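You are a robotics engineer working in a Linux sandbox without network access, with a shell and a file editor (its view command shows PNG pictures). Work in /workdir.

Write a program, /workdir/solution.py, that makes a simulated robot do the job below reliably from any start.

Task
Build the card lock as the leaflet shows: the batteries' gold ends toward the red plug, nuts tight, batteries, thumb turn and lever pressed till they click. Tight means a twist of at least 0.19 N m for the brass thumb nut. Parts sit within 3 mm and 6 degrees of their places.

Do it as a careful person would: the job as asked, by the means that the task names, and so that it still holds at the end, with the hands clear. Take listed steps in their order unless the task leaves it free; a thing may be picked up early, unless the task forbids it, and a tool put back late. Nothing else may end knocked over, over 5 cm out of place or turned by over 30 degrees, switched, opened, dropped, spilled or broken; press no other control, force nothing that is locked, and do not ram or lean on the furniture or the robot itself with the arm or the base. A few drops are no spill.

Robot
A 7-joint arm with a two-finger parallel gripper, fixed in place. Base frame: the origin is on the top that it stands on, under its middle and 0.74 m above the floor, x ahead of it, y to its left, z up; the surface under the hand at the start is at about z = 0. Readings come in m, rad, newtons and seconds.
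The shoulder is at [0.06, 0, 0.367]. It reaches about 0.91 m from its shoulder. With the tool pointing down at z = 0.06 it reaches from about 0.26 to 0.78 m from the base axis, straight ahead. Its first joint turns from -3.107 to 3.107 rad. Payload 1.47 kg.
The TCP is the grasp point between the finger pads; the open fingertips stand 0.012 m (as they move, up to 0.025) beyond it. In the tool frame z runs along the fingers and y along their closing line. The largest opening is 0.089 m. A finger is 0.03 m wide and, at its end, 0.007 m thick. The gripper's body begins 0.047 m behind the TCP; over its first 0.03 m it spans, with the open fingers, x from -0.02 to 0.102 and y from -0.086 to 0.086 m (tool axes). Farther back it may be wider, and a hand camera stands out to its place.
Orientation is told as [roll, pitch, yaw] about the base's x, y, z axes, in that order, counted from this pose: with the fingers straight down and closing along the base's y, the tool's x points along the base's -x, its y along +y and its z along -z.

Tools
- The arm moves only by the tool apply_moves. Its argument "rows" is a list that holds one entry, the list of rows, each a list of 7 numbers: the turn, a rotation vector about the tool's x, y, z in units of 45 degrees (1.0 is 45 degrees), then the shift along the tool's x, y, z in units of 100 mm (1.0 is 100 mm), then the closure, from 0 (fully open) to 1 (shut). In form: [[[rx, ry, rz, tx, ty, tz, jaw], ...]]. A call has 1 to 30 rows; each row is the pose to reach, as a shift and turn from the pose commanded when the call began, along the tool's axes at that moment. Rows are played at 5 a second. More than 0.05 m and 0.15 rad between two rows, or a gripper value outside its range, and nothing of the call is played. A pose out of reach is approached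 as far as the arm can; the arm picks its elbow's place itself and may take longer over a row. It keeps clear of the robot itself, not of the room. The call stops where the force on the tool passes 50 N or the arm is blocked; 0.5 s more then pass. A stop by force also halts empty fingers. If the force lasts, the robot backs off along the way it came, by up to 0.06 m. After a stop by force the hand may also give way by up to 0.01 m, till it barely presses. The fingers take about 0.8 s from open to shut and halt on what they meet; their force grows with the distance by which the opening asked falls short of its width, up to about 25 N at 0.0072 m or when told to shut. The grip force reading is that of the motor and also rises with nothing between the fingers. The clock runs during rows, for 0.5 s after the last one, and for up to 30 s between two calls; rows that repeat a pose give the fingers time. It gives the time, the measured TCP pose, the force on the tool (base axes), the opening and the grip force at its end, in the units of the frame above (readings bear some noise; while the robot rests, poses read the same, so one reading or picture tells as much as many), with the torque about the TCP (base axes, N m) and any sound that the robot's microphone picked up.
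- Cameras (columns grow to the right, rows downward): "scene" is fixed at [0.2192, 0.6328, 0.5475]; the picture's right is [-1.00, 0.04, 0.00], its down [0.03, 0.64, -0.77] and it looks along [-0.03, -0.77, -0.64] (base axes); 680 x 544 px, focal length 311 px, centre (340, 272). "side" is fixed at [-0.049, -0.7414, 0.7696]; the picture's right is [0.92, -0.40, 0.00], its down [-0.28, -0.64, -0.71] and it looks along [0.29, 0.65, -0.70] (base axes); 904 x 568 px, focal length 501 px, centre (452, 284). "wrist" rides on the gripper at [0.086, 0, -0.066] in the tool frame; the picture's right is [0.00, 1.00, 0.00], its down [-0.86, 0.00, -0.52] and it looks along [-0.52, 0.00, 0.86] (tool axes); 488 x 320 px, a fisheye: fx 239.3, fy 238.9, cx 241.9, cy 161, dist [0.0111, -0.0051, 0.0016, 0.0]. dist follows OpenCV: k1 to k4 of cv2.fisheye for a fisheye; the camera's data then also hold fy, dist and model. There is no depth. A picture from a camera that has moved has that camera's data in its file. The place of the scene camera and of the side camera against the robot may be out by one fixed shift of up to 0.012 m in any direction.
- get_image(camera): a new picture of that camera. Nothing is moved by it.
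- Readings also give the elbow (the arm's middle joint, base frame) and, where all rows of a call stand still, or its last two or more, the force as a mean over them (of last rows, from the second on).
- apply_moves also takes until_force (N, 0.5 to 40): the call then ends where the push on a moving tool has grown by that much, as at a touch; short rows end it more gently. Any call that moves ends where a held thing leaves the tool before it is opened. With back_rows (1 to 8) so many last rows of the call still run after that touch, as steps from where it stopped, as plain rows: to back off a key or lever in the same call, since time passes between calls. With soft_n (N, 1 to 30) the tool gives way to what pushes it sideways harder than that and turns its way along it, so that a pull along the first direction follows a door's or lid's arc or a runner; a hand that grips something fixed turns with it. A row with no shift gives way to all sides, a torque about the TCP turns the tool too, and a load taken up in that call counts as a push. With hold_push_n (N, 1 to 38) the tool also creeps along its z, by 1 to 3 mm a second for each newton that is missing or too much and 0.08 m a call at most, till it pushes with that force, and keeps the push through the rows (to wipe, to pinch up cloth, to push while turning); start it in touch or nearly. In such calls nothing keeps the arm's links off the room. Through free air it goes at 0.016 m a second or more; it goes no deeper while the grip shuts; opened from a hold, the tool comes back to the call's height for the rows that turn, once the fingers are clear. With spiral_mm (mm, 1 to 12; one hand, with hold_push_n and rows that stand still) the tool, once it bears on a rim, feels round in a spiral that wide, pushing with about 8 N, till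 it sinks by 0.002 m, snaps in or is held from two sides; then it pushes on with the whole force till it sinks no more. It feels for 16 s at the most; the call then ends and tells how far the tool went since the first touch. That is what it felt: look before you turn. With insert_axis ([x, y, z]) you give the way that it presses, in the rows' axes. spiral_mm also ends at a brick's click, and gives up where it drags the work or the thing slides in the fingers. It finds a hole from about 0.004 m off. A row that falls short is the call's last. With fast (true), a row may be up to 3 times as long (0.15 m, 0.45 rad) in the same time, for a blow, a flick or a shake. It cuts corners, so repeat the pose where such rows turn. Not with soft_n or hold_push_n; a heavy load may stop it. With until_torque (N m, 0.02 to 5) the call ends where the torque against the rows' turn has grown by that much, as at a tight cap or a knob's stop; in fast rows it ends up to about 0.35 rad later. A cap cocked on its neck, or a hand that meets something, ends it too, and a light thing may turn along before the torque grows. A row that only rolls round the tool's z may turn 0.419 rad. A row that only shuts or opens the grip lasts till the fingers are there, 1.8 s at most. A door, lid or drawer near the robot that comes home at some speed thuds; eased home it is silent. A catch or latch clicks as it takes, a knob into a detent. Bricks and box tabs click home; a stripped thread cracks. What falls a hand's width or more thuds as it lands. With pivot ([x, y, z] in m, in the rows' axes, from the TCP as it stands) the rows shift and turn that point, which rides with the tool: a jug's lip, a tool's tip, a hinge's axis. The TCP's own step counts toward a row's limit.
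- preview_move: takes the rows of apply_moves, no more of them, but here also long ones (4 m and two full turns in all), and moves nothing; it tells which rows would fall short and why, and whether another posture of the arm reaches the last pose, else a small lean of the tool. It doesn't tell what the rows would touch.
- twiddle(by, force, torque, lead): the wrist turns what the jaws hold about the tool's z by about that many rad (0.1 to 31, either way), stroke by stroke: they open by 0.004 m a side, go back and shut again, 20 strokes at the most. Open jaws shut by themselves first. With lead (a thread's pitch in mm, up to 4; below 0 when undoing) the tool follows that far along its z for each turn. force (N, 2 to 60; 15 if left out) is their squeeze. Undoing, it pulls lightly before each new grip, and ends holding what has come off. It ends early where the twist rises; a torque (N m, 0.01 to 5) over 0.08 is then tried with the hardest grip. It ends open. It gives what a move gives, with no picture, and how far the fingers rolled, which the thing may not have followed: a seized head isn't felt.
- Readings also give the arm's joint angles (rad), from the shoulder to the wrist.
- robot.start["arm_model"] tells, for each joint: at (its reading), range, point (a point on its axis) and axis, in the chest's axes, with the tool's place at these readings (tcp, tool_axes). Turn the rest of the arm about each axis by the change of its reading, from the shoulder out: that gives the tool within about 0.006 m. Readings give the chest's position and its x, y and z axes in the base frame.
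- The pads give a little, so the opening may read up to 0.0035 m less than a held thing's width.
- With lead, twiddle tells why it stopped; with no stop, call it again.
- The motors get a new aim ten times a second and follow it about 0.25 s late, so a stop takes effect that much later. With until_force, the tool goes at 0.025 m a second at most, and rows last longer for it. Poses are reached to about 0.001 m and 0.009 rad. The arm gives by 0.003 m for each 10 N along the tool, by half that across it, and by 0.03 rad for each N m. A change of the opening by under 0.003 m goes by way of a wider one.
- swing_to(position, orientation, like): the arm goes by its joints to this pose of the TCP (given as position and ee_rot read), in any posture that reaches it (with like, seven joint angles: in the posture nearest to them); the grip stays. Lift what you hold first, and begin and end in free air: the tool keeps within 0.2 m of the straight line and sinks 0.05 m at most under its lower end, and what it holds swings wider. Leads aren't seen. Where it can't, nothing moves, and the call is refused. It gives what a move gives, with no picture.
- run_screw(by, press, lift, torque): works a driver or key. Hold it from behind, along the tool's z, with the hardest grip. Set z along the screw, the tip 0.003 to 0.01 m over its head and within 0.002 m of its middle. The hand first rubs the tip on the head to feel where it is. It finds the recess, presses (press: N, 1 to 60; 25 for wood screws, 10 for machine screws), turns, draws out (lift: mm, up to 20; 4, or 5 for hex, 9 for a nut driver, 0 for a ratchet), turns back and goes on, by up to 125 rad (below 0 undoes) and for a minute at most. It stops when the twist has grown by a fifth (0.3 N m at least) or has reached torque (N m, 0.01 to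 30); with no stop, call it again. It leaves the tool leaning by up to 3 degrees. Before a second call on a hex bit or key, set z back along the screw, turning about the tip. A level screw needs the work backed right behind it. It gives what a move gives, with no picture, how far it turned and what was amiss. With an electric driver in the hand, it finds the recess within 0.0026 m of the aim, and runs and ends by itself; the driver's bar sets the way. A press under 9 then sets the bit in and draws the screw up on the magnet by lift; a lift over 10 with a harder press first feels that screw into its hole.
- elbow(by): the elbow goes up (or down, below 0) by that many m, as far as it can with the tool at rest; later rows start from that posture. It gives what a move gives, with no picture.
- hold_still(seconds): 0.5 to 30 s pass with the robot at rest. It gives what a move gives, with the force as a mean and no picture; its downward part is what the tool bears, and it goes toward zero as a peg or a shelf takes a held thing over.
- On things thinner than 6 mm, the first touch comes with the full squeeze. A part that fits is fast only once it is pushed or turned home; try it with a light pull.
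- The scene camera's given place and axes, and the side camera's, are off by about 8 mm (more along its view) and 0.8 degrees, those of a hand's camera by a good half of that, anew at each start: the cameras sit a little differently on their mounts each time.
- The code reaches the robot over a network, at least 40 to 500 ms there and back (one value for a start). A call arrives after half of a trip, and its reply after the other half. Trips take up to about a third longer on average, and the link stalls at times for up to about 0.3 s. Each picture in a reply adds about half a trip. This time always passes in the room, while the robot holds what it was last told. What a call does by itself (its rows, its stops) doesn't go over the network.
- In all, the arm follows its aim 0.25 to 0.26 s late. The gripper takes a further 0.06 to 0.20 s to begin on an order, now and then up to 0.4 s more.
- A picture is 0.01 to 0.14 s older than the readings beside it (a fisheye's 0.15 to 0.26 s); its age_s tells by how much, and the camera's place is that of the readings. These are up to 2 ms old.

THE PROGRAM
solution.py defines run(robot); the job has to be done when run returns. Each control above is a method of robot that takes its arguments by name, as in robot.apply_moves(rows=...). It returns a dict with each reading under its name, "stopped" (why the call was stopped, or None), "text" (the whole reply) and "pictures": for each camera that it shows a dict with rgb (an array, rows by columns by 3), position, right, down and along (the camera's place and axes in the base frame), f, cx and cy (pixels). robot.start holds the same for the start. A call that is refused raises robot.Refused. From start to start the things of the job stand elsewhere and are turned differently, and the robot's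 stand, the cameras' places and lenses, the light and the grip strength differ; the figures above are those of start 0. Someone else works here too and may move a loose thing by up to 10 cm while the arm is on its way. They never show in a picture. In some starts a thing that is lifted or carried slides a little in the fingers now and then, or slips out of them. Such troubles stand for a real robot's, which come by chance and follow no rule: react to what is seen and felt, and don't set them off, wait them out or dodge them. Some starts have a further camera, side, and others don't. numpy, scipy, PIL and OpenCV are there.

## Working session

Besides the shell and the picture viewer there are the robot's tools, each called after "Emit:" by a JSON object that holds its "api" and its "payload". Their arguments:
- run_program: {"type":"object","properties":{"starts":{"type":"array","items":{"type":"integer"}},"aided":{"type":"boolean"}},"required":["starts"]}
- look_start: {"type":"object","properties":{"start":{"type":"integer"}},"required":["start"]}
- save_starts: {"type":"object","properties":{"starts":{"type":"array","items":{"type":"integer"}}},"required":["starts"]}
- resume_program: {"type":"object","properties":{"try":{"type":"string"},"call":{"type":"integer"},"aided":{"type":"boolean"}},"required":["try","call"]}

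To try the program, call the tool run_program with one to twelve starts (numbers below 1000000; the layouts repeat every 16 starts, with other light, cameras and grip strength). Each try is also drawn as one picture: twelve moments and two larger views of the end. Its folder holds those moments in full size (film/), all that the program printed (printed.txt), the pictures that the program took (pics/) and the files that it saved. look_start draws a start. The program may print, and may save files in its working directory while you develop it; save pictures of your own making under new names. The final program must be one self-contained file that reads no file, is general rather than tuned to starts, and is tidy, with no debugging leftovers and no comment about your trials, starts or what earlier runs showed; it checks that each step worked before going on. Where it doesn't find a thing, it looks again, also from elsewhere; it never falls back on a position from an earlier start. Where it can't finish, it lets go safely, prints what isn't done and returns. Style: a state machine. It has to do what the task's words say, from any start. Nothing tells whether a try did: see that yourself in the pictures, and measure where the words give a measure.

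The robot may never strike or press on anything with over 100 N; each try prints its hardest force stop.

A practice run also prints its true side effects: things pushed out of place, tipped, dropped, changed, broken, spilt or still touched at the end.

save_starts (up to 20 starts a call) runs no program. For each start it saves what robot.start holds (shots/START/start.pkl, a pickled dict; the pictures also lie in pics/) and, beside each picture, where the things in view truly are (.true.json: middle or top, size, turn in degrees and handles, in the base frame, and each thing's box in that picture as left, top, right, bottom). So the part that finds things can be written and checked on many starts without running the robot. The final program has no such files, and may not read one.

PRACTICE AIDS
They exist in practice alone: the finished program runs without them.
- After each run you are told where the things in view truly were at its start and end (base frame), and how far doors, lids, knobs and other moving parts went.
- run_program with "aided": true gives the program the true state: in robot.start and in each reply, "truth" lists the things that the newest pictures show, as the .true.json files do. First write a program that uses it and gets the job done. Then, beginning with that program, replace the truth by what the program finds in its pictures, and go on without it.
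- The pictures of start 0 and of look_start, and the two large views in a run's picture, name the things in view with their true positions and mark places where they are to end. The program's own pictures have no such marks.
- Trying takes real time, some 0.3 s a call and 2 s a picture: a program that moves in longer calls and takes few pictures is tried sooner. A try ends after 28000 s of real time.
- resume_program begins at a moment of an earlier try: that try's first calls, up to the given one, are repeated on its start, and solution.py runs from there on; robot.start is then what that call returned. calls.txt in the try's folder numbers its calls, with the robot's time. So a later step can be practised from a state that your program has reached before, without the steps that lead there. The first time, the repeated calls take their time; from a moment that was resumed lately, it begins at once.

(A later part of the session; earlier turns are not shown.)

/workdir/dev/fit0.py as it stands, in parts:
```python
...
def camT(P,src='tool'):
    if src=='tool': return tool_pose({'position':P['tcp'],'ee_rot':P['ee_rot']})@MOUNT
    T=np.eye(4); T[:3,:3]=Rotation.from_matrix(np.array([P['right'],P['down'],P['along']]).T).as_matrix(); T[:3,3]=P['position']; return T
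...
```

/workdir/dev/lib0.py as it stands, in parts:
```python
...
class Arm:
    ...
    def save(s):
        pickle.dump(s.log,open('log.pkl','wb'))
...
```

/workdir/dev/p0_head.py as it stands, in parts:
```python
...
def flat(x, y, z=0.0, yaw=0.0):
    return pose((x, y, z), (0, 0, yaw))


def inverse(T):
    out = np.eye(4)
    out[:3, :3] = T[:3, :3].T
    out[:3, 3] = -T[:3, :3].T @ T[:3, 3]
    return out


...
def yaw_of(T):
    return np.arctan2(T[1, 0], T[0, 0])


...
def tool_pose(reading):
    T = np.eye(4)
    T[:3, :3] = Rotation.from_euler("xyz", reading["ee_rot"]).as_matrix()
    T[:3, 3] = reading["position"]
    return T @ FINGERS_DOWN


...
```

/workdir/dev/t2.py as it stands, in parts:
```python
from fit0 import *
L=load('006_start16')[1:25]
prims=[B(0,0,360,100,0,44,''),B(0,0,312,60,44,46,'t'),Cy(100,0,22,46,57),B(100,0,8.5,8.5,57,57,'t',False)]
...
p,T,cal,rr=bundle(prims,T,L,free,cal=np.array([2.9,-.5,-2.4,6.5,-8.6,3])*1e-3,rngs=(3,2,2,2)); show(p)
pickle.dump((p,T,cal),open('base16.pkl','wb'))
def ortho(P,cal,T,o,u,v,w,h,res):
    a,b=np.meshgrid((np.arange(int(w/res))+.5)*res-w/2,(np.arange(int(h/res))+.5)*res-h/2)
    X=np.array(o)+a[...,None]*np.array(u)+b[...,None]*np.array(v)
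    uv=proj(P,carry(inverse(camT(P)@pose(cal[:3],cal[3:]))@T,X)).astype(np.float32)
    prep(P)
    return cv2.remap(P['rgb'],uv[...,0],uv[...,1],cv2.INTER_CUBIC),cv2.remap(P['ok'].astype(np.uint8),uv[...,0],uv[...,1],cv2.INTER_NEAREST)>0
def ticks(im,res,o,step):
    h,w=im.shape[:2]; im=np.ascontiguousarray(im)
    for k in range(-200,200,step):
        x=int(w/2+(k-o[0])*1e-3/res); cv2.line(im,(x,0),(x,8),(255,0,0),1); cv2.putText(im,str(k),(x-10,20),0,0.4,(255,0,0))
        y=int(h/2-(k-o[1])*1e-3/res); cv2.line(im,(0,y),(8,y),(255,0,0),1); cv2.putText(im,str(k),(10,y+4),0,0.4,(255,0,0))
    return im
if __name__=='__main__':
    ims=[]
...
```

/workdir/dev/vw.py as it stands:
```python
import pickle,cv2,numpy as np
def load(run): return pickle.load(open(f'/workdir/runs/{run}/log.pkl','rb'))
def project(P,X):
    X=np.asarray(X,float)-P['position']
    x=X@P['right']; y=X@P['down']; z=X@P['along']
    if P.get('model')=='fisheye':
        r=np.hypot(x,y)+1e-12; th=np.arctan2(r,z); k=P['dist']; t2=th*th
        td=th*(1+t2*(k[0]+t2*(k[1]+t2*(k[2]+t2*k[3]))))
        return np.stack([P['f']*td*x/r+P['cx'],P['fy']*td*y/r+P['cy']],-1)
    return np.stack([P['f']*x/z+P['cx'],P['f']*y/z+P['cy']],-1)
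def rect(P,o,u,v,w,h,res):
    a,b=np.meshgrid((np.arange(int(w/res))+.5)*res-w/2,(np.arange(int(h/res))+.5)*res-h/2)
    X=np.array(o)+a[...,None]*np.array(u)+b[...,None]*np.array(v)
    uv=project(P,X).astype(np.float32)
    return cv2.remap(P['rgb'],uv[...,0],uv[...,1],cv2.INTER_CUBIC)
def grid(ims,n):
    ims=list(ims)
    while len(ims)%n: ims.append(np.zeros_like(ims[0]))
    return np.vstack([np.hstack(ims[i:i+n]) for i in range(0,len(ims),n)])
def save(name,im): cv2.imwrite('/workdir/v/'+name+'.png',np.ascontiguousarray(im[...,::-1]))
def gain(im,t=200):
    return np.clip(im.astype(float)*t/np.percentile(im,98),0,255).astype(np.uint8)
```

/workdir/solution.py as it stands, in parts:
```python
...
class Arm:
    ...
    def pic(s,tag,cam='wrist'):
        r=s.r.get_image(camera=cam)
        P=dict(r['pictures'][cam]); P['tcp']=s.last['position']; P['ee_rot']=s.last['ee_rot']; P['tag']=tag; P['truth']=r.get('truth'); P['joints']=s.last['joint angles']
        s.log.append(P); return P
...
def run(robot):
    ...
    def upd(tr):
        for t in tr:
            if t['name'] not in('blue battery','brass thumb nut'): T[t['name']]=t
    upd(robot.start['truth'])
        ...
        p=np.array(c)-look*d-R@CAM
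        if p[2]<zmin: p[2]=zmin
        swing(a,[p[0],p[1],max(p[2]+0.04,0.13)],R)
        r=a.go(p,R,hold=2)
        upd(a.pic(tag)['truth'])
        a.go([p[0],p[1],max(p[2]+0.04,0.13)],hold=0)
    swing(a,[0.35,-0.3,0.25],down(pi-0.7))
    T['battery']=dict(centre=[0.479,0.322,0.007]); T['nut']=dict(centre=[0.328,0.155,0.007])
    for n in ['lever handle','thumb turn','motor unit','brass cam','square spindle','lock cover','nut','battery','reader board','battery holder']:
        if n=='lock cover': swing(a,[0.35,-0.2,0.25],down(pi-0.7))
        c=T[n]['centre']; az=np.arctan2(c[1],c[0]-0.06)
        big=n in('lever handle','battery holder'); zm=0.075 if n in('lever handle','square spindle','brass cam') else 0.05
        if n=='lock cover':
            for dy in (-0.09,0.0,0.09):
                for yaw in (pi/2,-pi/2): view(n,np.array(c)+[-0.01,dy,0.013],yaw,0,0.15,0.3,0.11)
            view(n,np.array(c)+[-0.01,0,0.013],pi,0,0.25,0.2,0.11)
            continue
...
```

View /workdir/v/a.png

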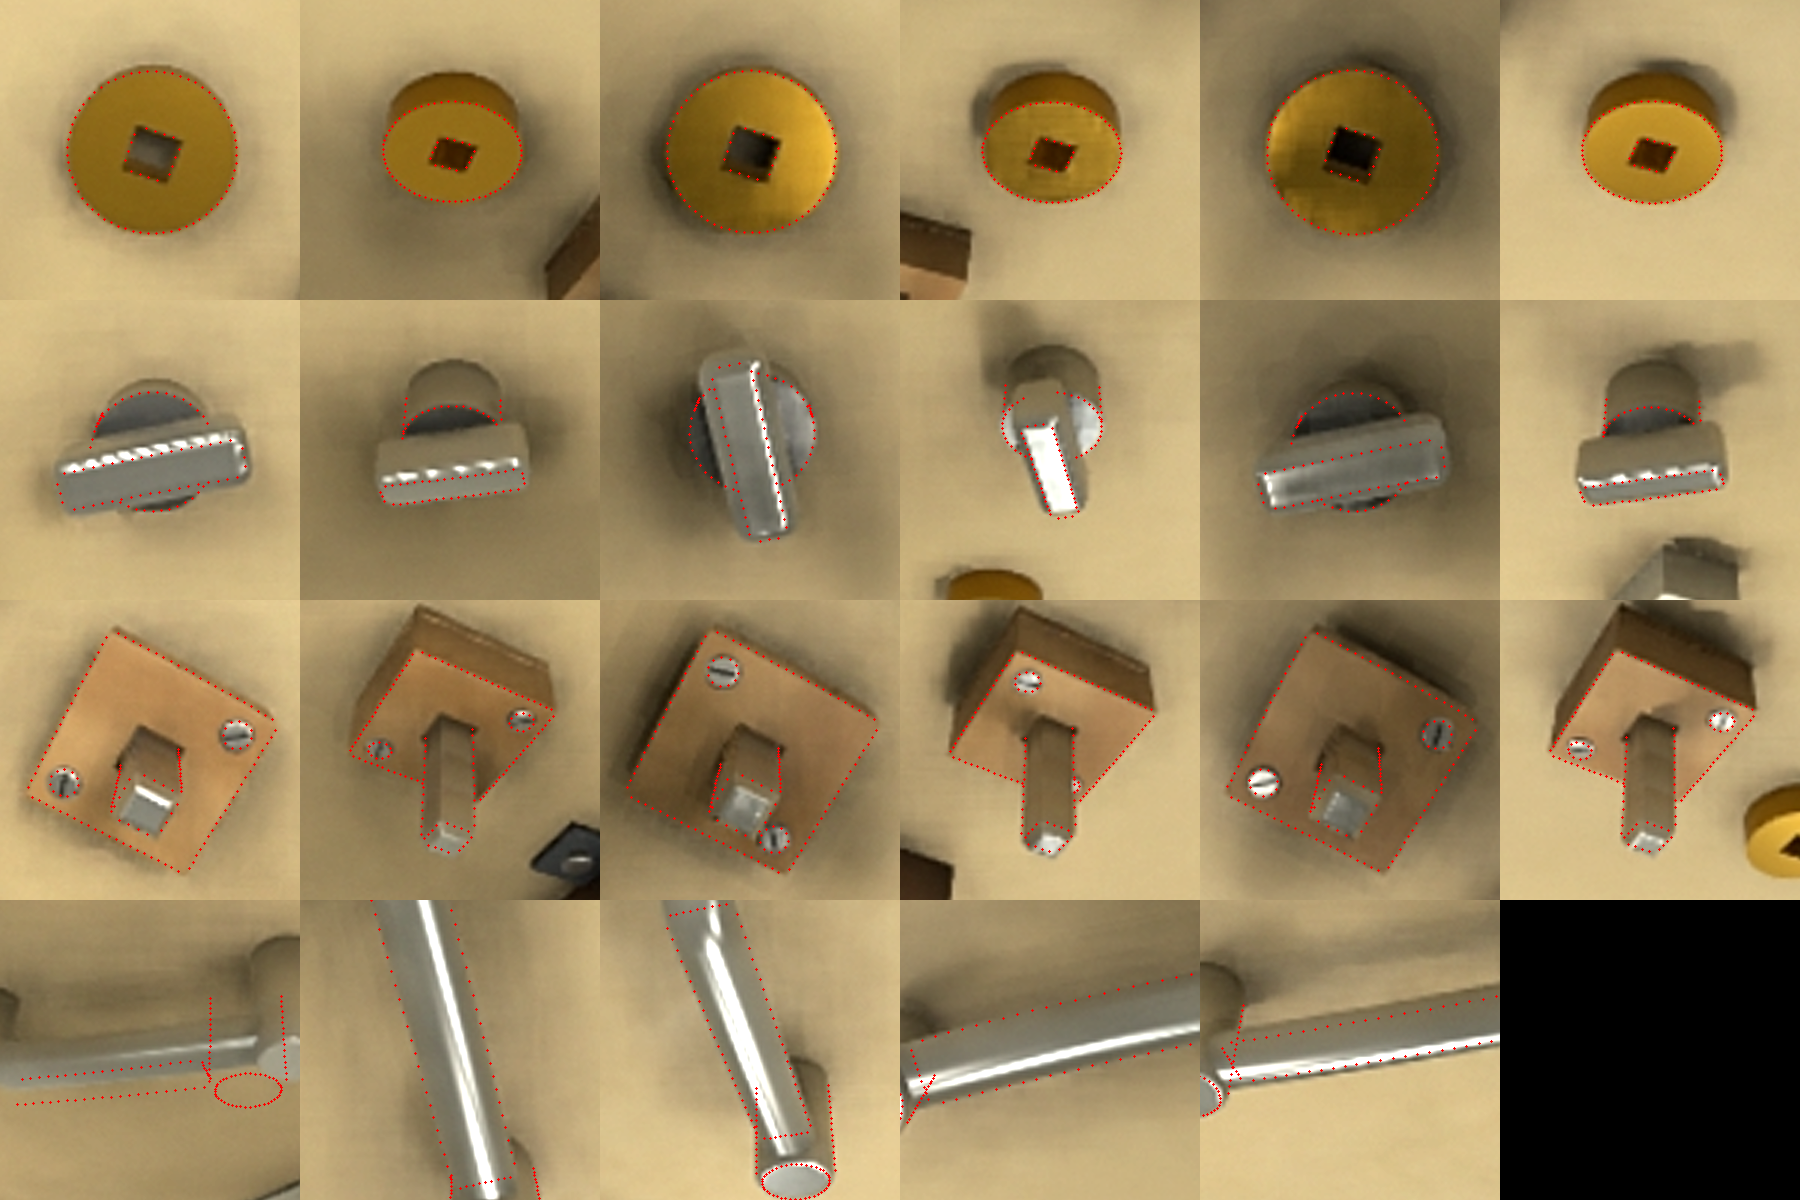

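```bash
cd /workdir/dev
cat > t7.py <<'EOF'
from fit0 import *
p,T0,cal=pickle.load(open('base16.pkl','rb'))
src=open('t2.py').read(); exec(src[src.index('def ortho'):src.index('if __name')])
L=load('006_start16')
J=[P for P in L if P['tag']=='jaw']; PL=[P for P in L if P['tag']=='plat']
tool=lambda P: tool_pose({'position':P['tcp'],'ee_rot':P['ee_rot']})
def g2(im): return (255*(im/255.)**0.55).astype(np.uint8)
r=0.00022
a=np.hstack([ticks(g2(ortho(PL[0],cal,tool(PL[0]),[0,0.04435,-0.005],[1,0,0],[0,0,1],0.07,0.09,r)[0]),r,(0,5),10)]+
 [ticks(g2(ortho(P,cal,tool(P),[0.015,0,-0.005],[0,1,0],[0,0,1],w,0.09,r)[0]),r,(0,5),10) for P,w in ((PL[0],0.15),(J[2],0.09),(J[4],0.08))])
b=np.hstack([ticks(g2(ortho(PL[i],cal,np.eye(4),[0.03,0,0.1],[0,-1,0],[-1,0,0],0.38,0.30,0.00066)[0]),0.00066,(0,30),20) for i in (0,3,6)])
def pad(a,w): return np.pad(a,((0,0),(0,w-a.shape[1]),(0,0)))
cs=[]
for i in (1,2,4,5):
    P=PL[i]; u=project(P,np.array(P['tcp'])+[0,0,0.09]).astype(int); h=int(0.18*P['f']/((np.array(P['tcp'])-P['position'])@P['along']))
    cs.append(cv2.resize(np.pad(P['rgb'],((200,200),(200,200),(0,0)))[u[1]+200-h:u[1]+200+h,u[0]+200-h:u[0]+200+h],(440,440),interpolation=cv2.INTER_CUBIC))
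c=np.hstack(cs)
W=max(x.shape[1] for x in (a,b,c))
save('a',np.vstack([pad(x,W) for x in (a,b,c)]))
EOF
python3 t7.py
```

```text
(no output)
```

View /workdir/v/a.png

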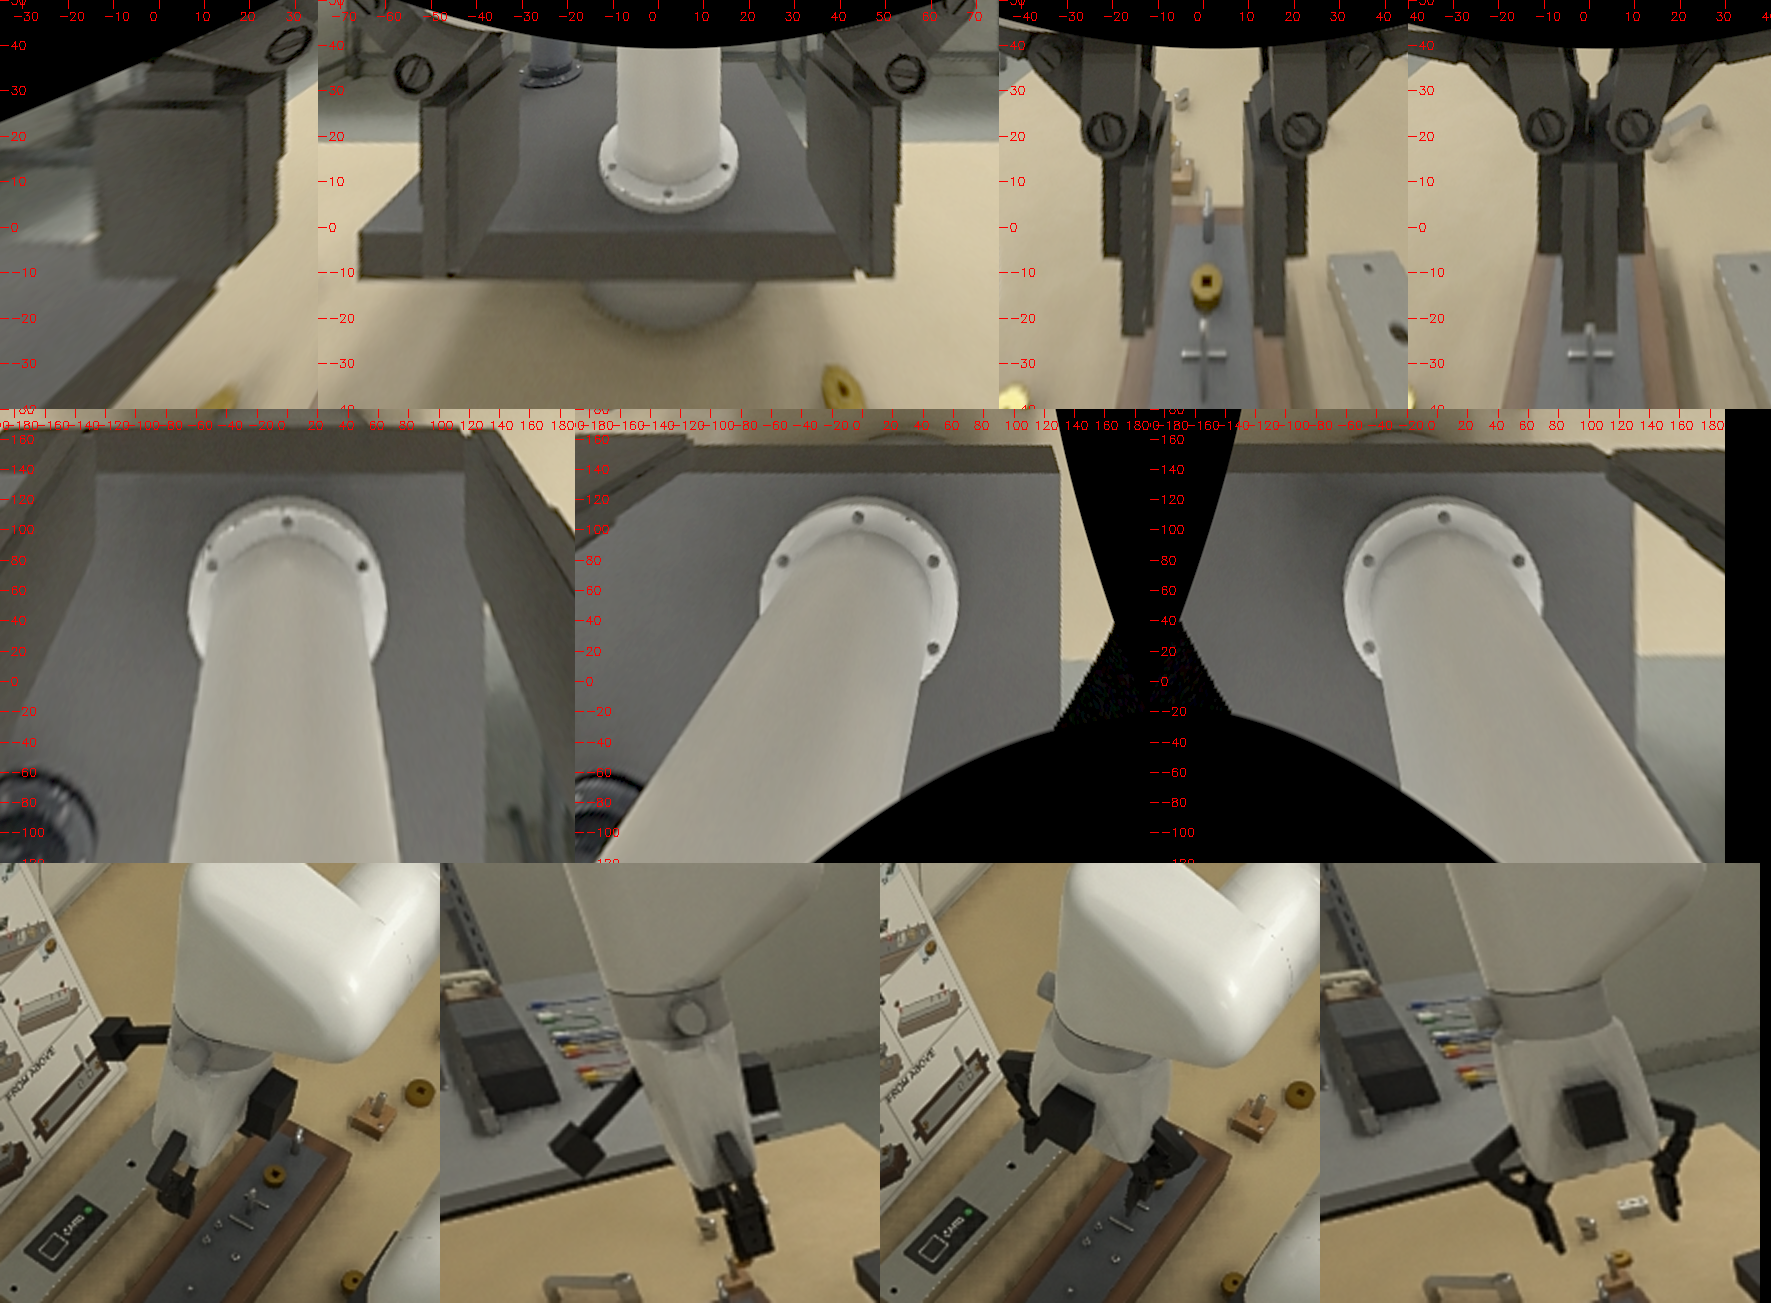

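```bash
cd /workdir/dev
cat > t8.py <<'EOF'
from fit0 import *
import json
p,T0,cal=pickle.load(open('base16.pkl','rb'))
# stand extents from fixed cameras (rough) and pedestal from wrist
def ray(P,u,v):
    d=np.array(P['along'])+(u-P['cx'])/P['f']*np.array(P['right'])+(v-P['cy'])/P['f']*np.array(P['down']); return d
def hit(P,u,v,z): d=ray(P,u,v); return (P['position']+d*(z-P['position'][2])/d[2]).round(3)
d=pickle.load(open('../shots/0/start.pkl','rb'))['pictures']
print([hit(d['side'],u,v,0.1) for u,v in [(257,353),(408,313),(247,244)]],[hit(d['scene'],u,v,0.1) for u,v in [(362,305),(502,303),(478,290)]])
print('wall',[hit(d['side'],u,v,0) for u,v in [(903,497),(700,306),(490,125)]],'near edge',[hit(d['side'],u,v,0) for u,v in [(332,566),(287,370),(243,160),(812,566)]])
src=open('t2.py').read(); exec(src[src.index('def ortho'):src.index('if __name')])
L=load('006_start16')
im=np.hstack([ticks(gain(ortho(L[i],cal,np.eye(4),[0.1,0,0],[0,-1,0],[-1,0,0],0.38,0.20,0.0008)[0]),0.0008,(0,100),20) for i in (16,17,18)])
save('a',im)
U=[]
for s in range(16):
    T={}
    for c in ['scene','side','wrist']:
        for t in json.load(open(f'../shots/{s}/pics/000_{c}.true.json'))['things']: T[(t['name'],tuple(t['centre']))]=t
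    sp=[t for t in T.values() if t['name']=='square spindle'][0]
    Bs=flat(*sp['centre'][:2],0,np.radians(sp['yaw']))@flat(-0.26,0.04)
    U.append([(t['name'],inverse(Bs)@flat(*t['centre'][:2],t['foot_top_z'][0],np.radians(t['yaw']))) for t in T.values()]+[('base',Bs)])
    print(s,Bs[:2,3].round(3),[(n[:5],(T[:2,3]*1e3).round().tolist(),round(np.degrees(yaw_of(T)))) for n,T in U[-1] if n in('leaflet','lock cover')])
pickle.dump(U,open('layouts.pkl','wb'))
for n in ['blue battery','reader board','battery holder','brass thumb nut','brass cam','motor unit','thumb turn','lever handle']:
    a=np.array([T[:2,3] for u in U for m,T in u if m==n]); print(n,a.min(0).round(3),a.max(0).round(3))
EOF
python3 t8.py; ls -la --time-style=full-iso ../runs/007_start16/{solution.py,log.pkl,film.png}
```

```text
[array([-0.141, -0.137,  0.1  ]), array([ 0.121, -0.153,  0.1  ]), array([-0.119,  0.162,  0.1  ])] [array([0.157, 0.203, 0.1  ]), array([-0.123,  0.21 ,  0.1  ]), array([-0.089,  0.17 ,  0.1  ])]
wall [array([ 0.711, -0.725,  0.   ]), array([ 0.715, -0.292,  0.   ]), array([0.67, 0.6 , 0.  ])] near edge [array([-0.113, -0.47 ,  0.   ]), array([-0.109, -0.11 ,  0.   ]), array([-0.09 ,  0.696,  0.   ]), array([ 0.5  , -0.738,  0.   ])]
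0 [ 0.276 -0.05 ] [('lock ', [-4.0, 143.0], -3), ('leafl', [-45.0, 322.0], 0)]
1 [ 0.276 -0.15 ] [('lock ', [12.0, 120.0], 177), ('leafl', [-4.0, 291.0], 4)]
2 [ 0.226 -0.2  ] [('lock ', [-2.0, 157.0], -2), ('leafl', [15.0, 312.0], 0)]
3 [ 0.276 -0.2  ] [('lock ', [18.0, 153.0], 1), ('leafl', [22.0, 321.0], 1)]
4 [ 0.276 -0.15 ] [('lock ', [17.0, 119.0], -3), ('leafl', [4.0, 308.0], 1)]
5 [ 0.276 -0.1  ] [('lock ', [37.0, 131.0], 171), ('leafl', [-31.0, 311.0], 0)]
6 [ 0.276 -0.15 ] [('lock ', [10.0, 110.0], -4), ('leafl', [95.0, 302.0], 4)]
7 [ 0.276 -0.2  ] [('lock ', [38.0, 121.0], -175), ('leafl', [78.0, 296.0], -4)]
8 [ 0.276 -0.25 ] [('lock ', [61.0, 109.0], 5), ('leafl', [-5.0, 313.0], 0)]
9 [ 0.226 -0.15 ] [('lock ', [39.0, 132.0], 11), ('leafl', [0.0, 304.0], 0)]
10 [ 0.276 -0.15 ] [('lock ', [-3.0, 137.0], -176)]
11 [0.276 0.15 ] [('lock ', [-47.0, 108.0], 3), ('leafl', [84.0, 272.0], 1)]
12 [ 0.23  -0.159] [('lock ', [52.0, 111.0], 177)]
13 [ 0.301 -0.089] [('lock ', [83.0, 112.0], -3)]
14 [0.276 0.15 ] [('lock ', [-29.0, 102.0], -2), ('leafl', [-7.0, 317.0], -1)]
15 [ 0.276 -0.15 ] [('lock ', [60.0, 134.0], 2), ('leafl', [-28.0, 307.0], -2)]
blue battery [-0.541 -0.192] [0.029 0.298]
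reader board [-0.508 -0.167] [-0.253  0.231]
battery holder [-0.515 -0.122] [-0.203 -0.014]
brass thumb nut [-0.512 -0.236] [0.515 0.257]
brass cam [ 0.055 -0.198] [0.495 0.253]
motor unit [ 0.137 -0.188] [0.493 0.141]
thumb turn [ 0.111 -0.18 ] [0.453 0.186]
lever handle [ 0.092 -0.211] [0.411 0.244]
-rw-r--r-- 1 agent agent  1265241 1970-01-01 00:00:00.000000000 +0000 ../runs/007_start16/film.png
-rw-r--r-- 1 agent agent 28742150 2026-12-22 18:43:47.240319629 +0000 ../runs/007_start16/log.pkl
-rw-r--r-- 1 agent agent     5112 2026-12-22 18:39:04.676471299 +0000 ../runs/007_start16/solution.py
```

View /workdir/v/a.png

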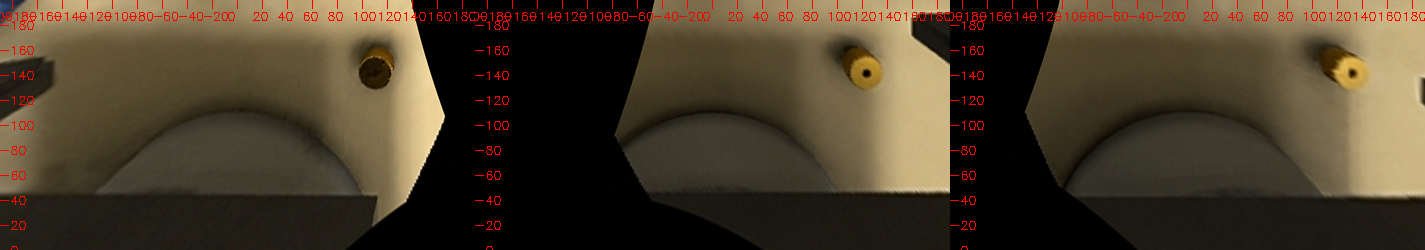

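```bash
cd /workdir && ls -la . dev runs && cat dev/p0_head.py
```

```text
.:
total 44
drwxr-xr-x  8 agent agent 4096 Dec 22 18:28 .
drwxr-xr-x 22 root  root  4096 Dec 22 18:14 ..
drwxr-xr-x  2 agent agent 4096 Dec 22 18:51 dev
drwxr-xr-x  2 agent agent 4096 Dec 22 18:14 pics
drwxr-xr-x  9 agent agent 4096 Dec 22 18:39 runs
drwxr-xr-x 18 agent agent 4096 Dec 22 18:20 shots
-rw-r--r--  1 agent agent 5112 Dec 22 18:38 solution.py
drwxr-xr-x  3 agent agent 4096 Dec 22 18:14 start0
drwxr-xr-x  2 agent agent 4096 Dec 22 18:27 v

dev:
total 128
drwxr-xr-x 2 agent agent  4096 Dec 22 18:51 .
drwxr-xr-x 8 agent agent  4096 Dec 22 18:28 ..
-rw-r--r-- 1 agent agent   858 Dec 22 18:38 base16.pkl
-rw-r--r-- 1 agent agent  1075 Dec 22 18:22 e1.py
-rw-r--r-- 1 agent agent  1193 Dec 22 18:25 e2.py
-rw-r--r-- 1 agent agent   996 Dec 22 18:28 e3.py
-rw-r--r-- 1 agent agent  1630 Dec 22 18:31 e4.py
-rw-r--r-- 1 agent agent  1608 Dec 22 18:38 e5.py
-rw-r--r-- 1 agent agent  6883 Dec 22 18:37 fit0.py
-rw-r--r-- 1 agent agent 44715 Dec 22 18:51 layouts.pkl
-rw-r--r-- 1 agent agent  3504 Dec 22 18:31 lib0.py
-rw-r--r-- 1 agent agent  1566 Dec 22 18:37 p0_head.py
-rw-r--r-- 1 agent agent   637 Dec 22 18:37 t1.py
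-rw-r--r-- 1 agent agent  1591 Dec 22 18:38 t2.py
-rw-r--r-- 1 agent agent   789 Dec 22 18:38 t3.py
-rw-r--r-- 1 agent agent  1186 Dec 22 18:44 t4.py
-rw-r--r-- 1 agent agent  1147 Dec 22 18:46 t5.py
-rw-r--r-- 1 agent agent  2608 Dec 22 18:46 t6.py
-rw-r--r-- 1 agent agent  1261 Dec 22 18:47 t7.py
-rw-r--r-- 1 agent agent  1891 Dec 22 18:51 t8.py
-rw-r--r-- 1 agent agent  1169 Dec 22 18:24 vw.py

runs:
total 36
drwxr-xr-x 9 agent agent 4096 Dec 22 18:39 .
drwxr-xr-x 8 agent agent 4096 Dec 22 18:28 ..
drwxr-xr-x 3 agent agent 4096 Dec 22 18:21 002_start12
drwxr-xr-x 4 agent agent 4096 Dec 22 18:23 003_start0
drwxr-xr-x 4 agent agent 4096 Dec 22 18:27 004_start16
drwxr-xr-x 4 agent agent 4096 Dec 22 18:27 004_start32
drwxr-xr-x 4 agent agent 4096 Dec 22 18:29 005_start0
drwxr-xr-x 4 agent agent 4096 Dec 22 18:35 006_start16
drwxr-xr-x 4 agent agent 4096 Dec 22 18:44 007_start16
"""Builds the card lock: a state machine that finds, fetches, fits and checks each part in the leaflet's order."""
import itertools
import re

import cv2
import numpy as np
from scipy import ndimage
from scipy.spatial.transform import Rotation

MM = 1e-3
PI = np.pi
UP = np.array([0.0, 0.0, 1.0])


# ---------------------------------------------------------------- poses (4 x 4 matrices)

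def pose(shift=(0, 0, 0), turn=(0, 0, 0)):
    """The pose with this origin and this rotation vector."""
    T = np.eye(4)
    T[:3, :3] = cv2.Rodrigues(np.array(turn, float))[0]
    T[:3, 3] = shift
    return T


def flat(x, y, z=0.0, yaw=0.0):
    return pose((x, y, z), (0, 0, yaw))


def inverse(T):
    out = np.eye(4)
    out[:3, :3] = T[:3, :3].T
    out[:3, 3] = -T[:3, :3].T @ T[:3, 3]
    return out


def carry(T, points):
    return np.asarray(points) @ T[:3, :3].T + T[:3, 3]


def shifted(T, by):
    out = T.copy()
    out[:3, 3] += by
    return out


def turn_of(T):
    return Rotation.from_matrix(T[:3, :3]).as_rotvec()


def yaw_of(T):
    return np.arctan2(T[1, 0], T[0, 0])


def wrap(angle, period=2 * PI):
    return (angle + period / 2) % period - period / 2


def norm(vectors):
    return np.linalg.norm(vectors, axis=-1)


FINGERS_DOWN = np.diag([-1.0, 1.0, -1.0, 1.0])


def tool_pose(reading):
    T = np.eye(4)
    T[:3, :3] = Rotation.from_euler("xyz", reading["ee_rot"]).as_matrix()
    T[:3, 3] = reading["position"]
    return T @ FINGERS_DOWN


def angles_of(T):
    return Rotation.from_matrix((T @ FINGERS_DOWN)[:3, :3]).as_euler("xyz")
```

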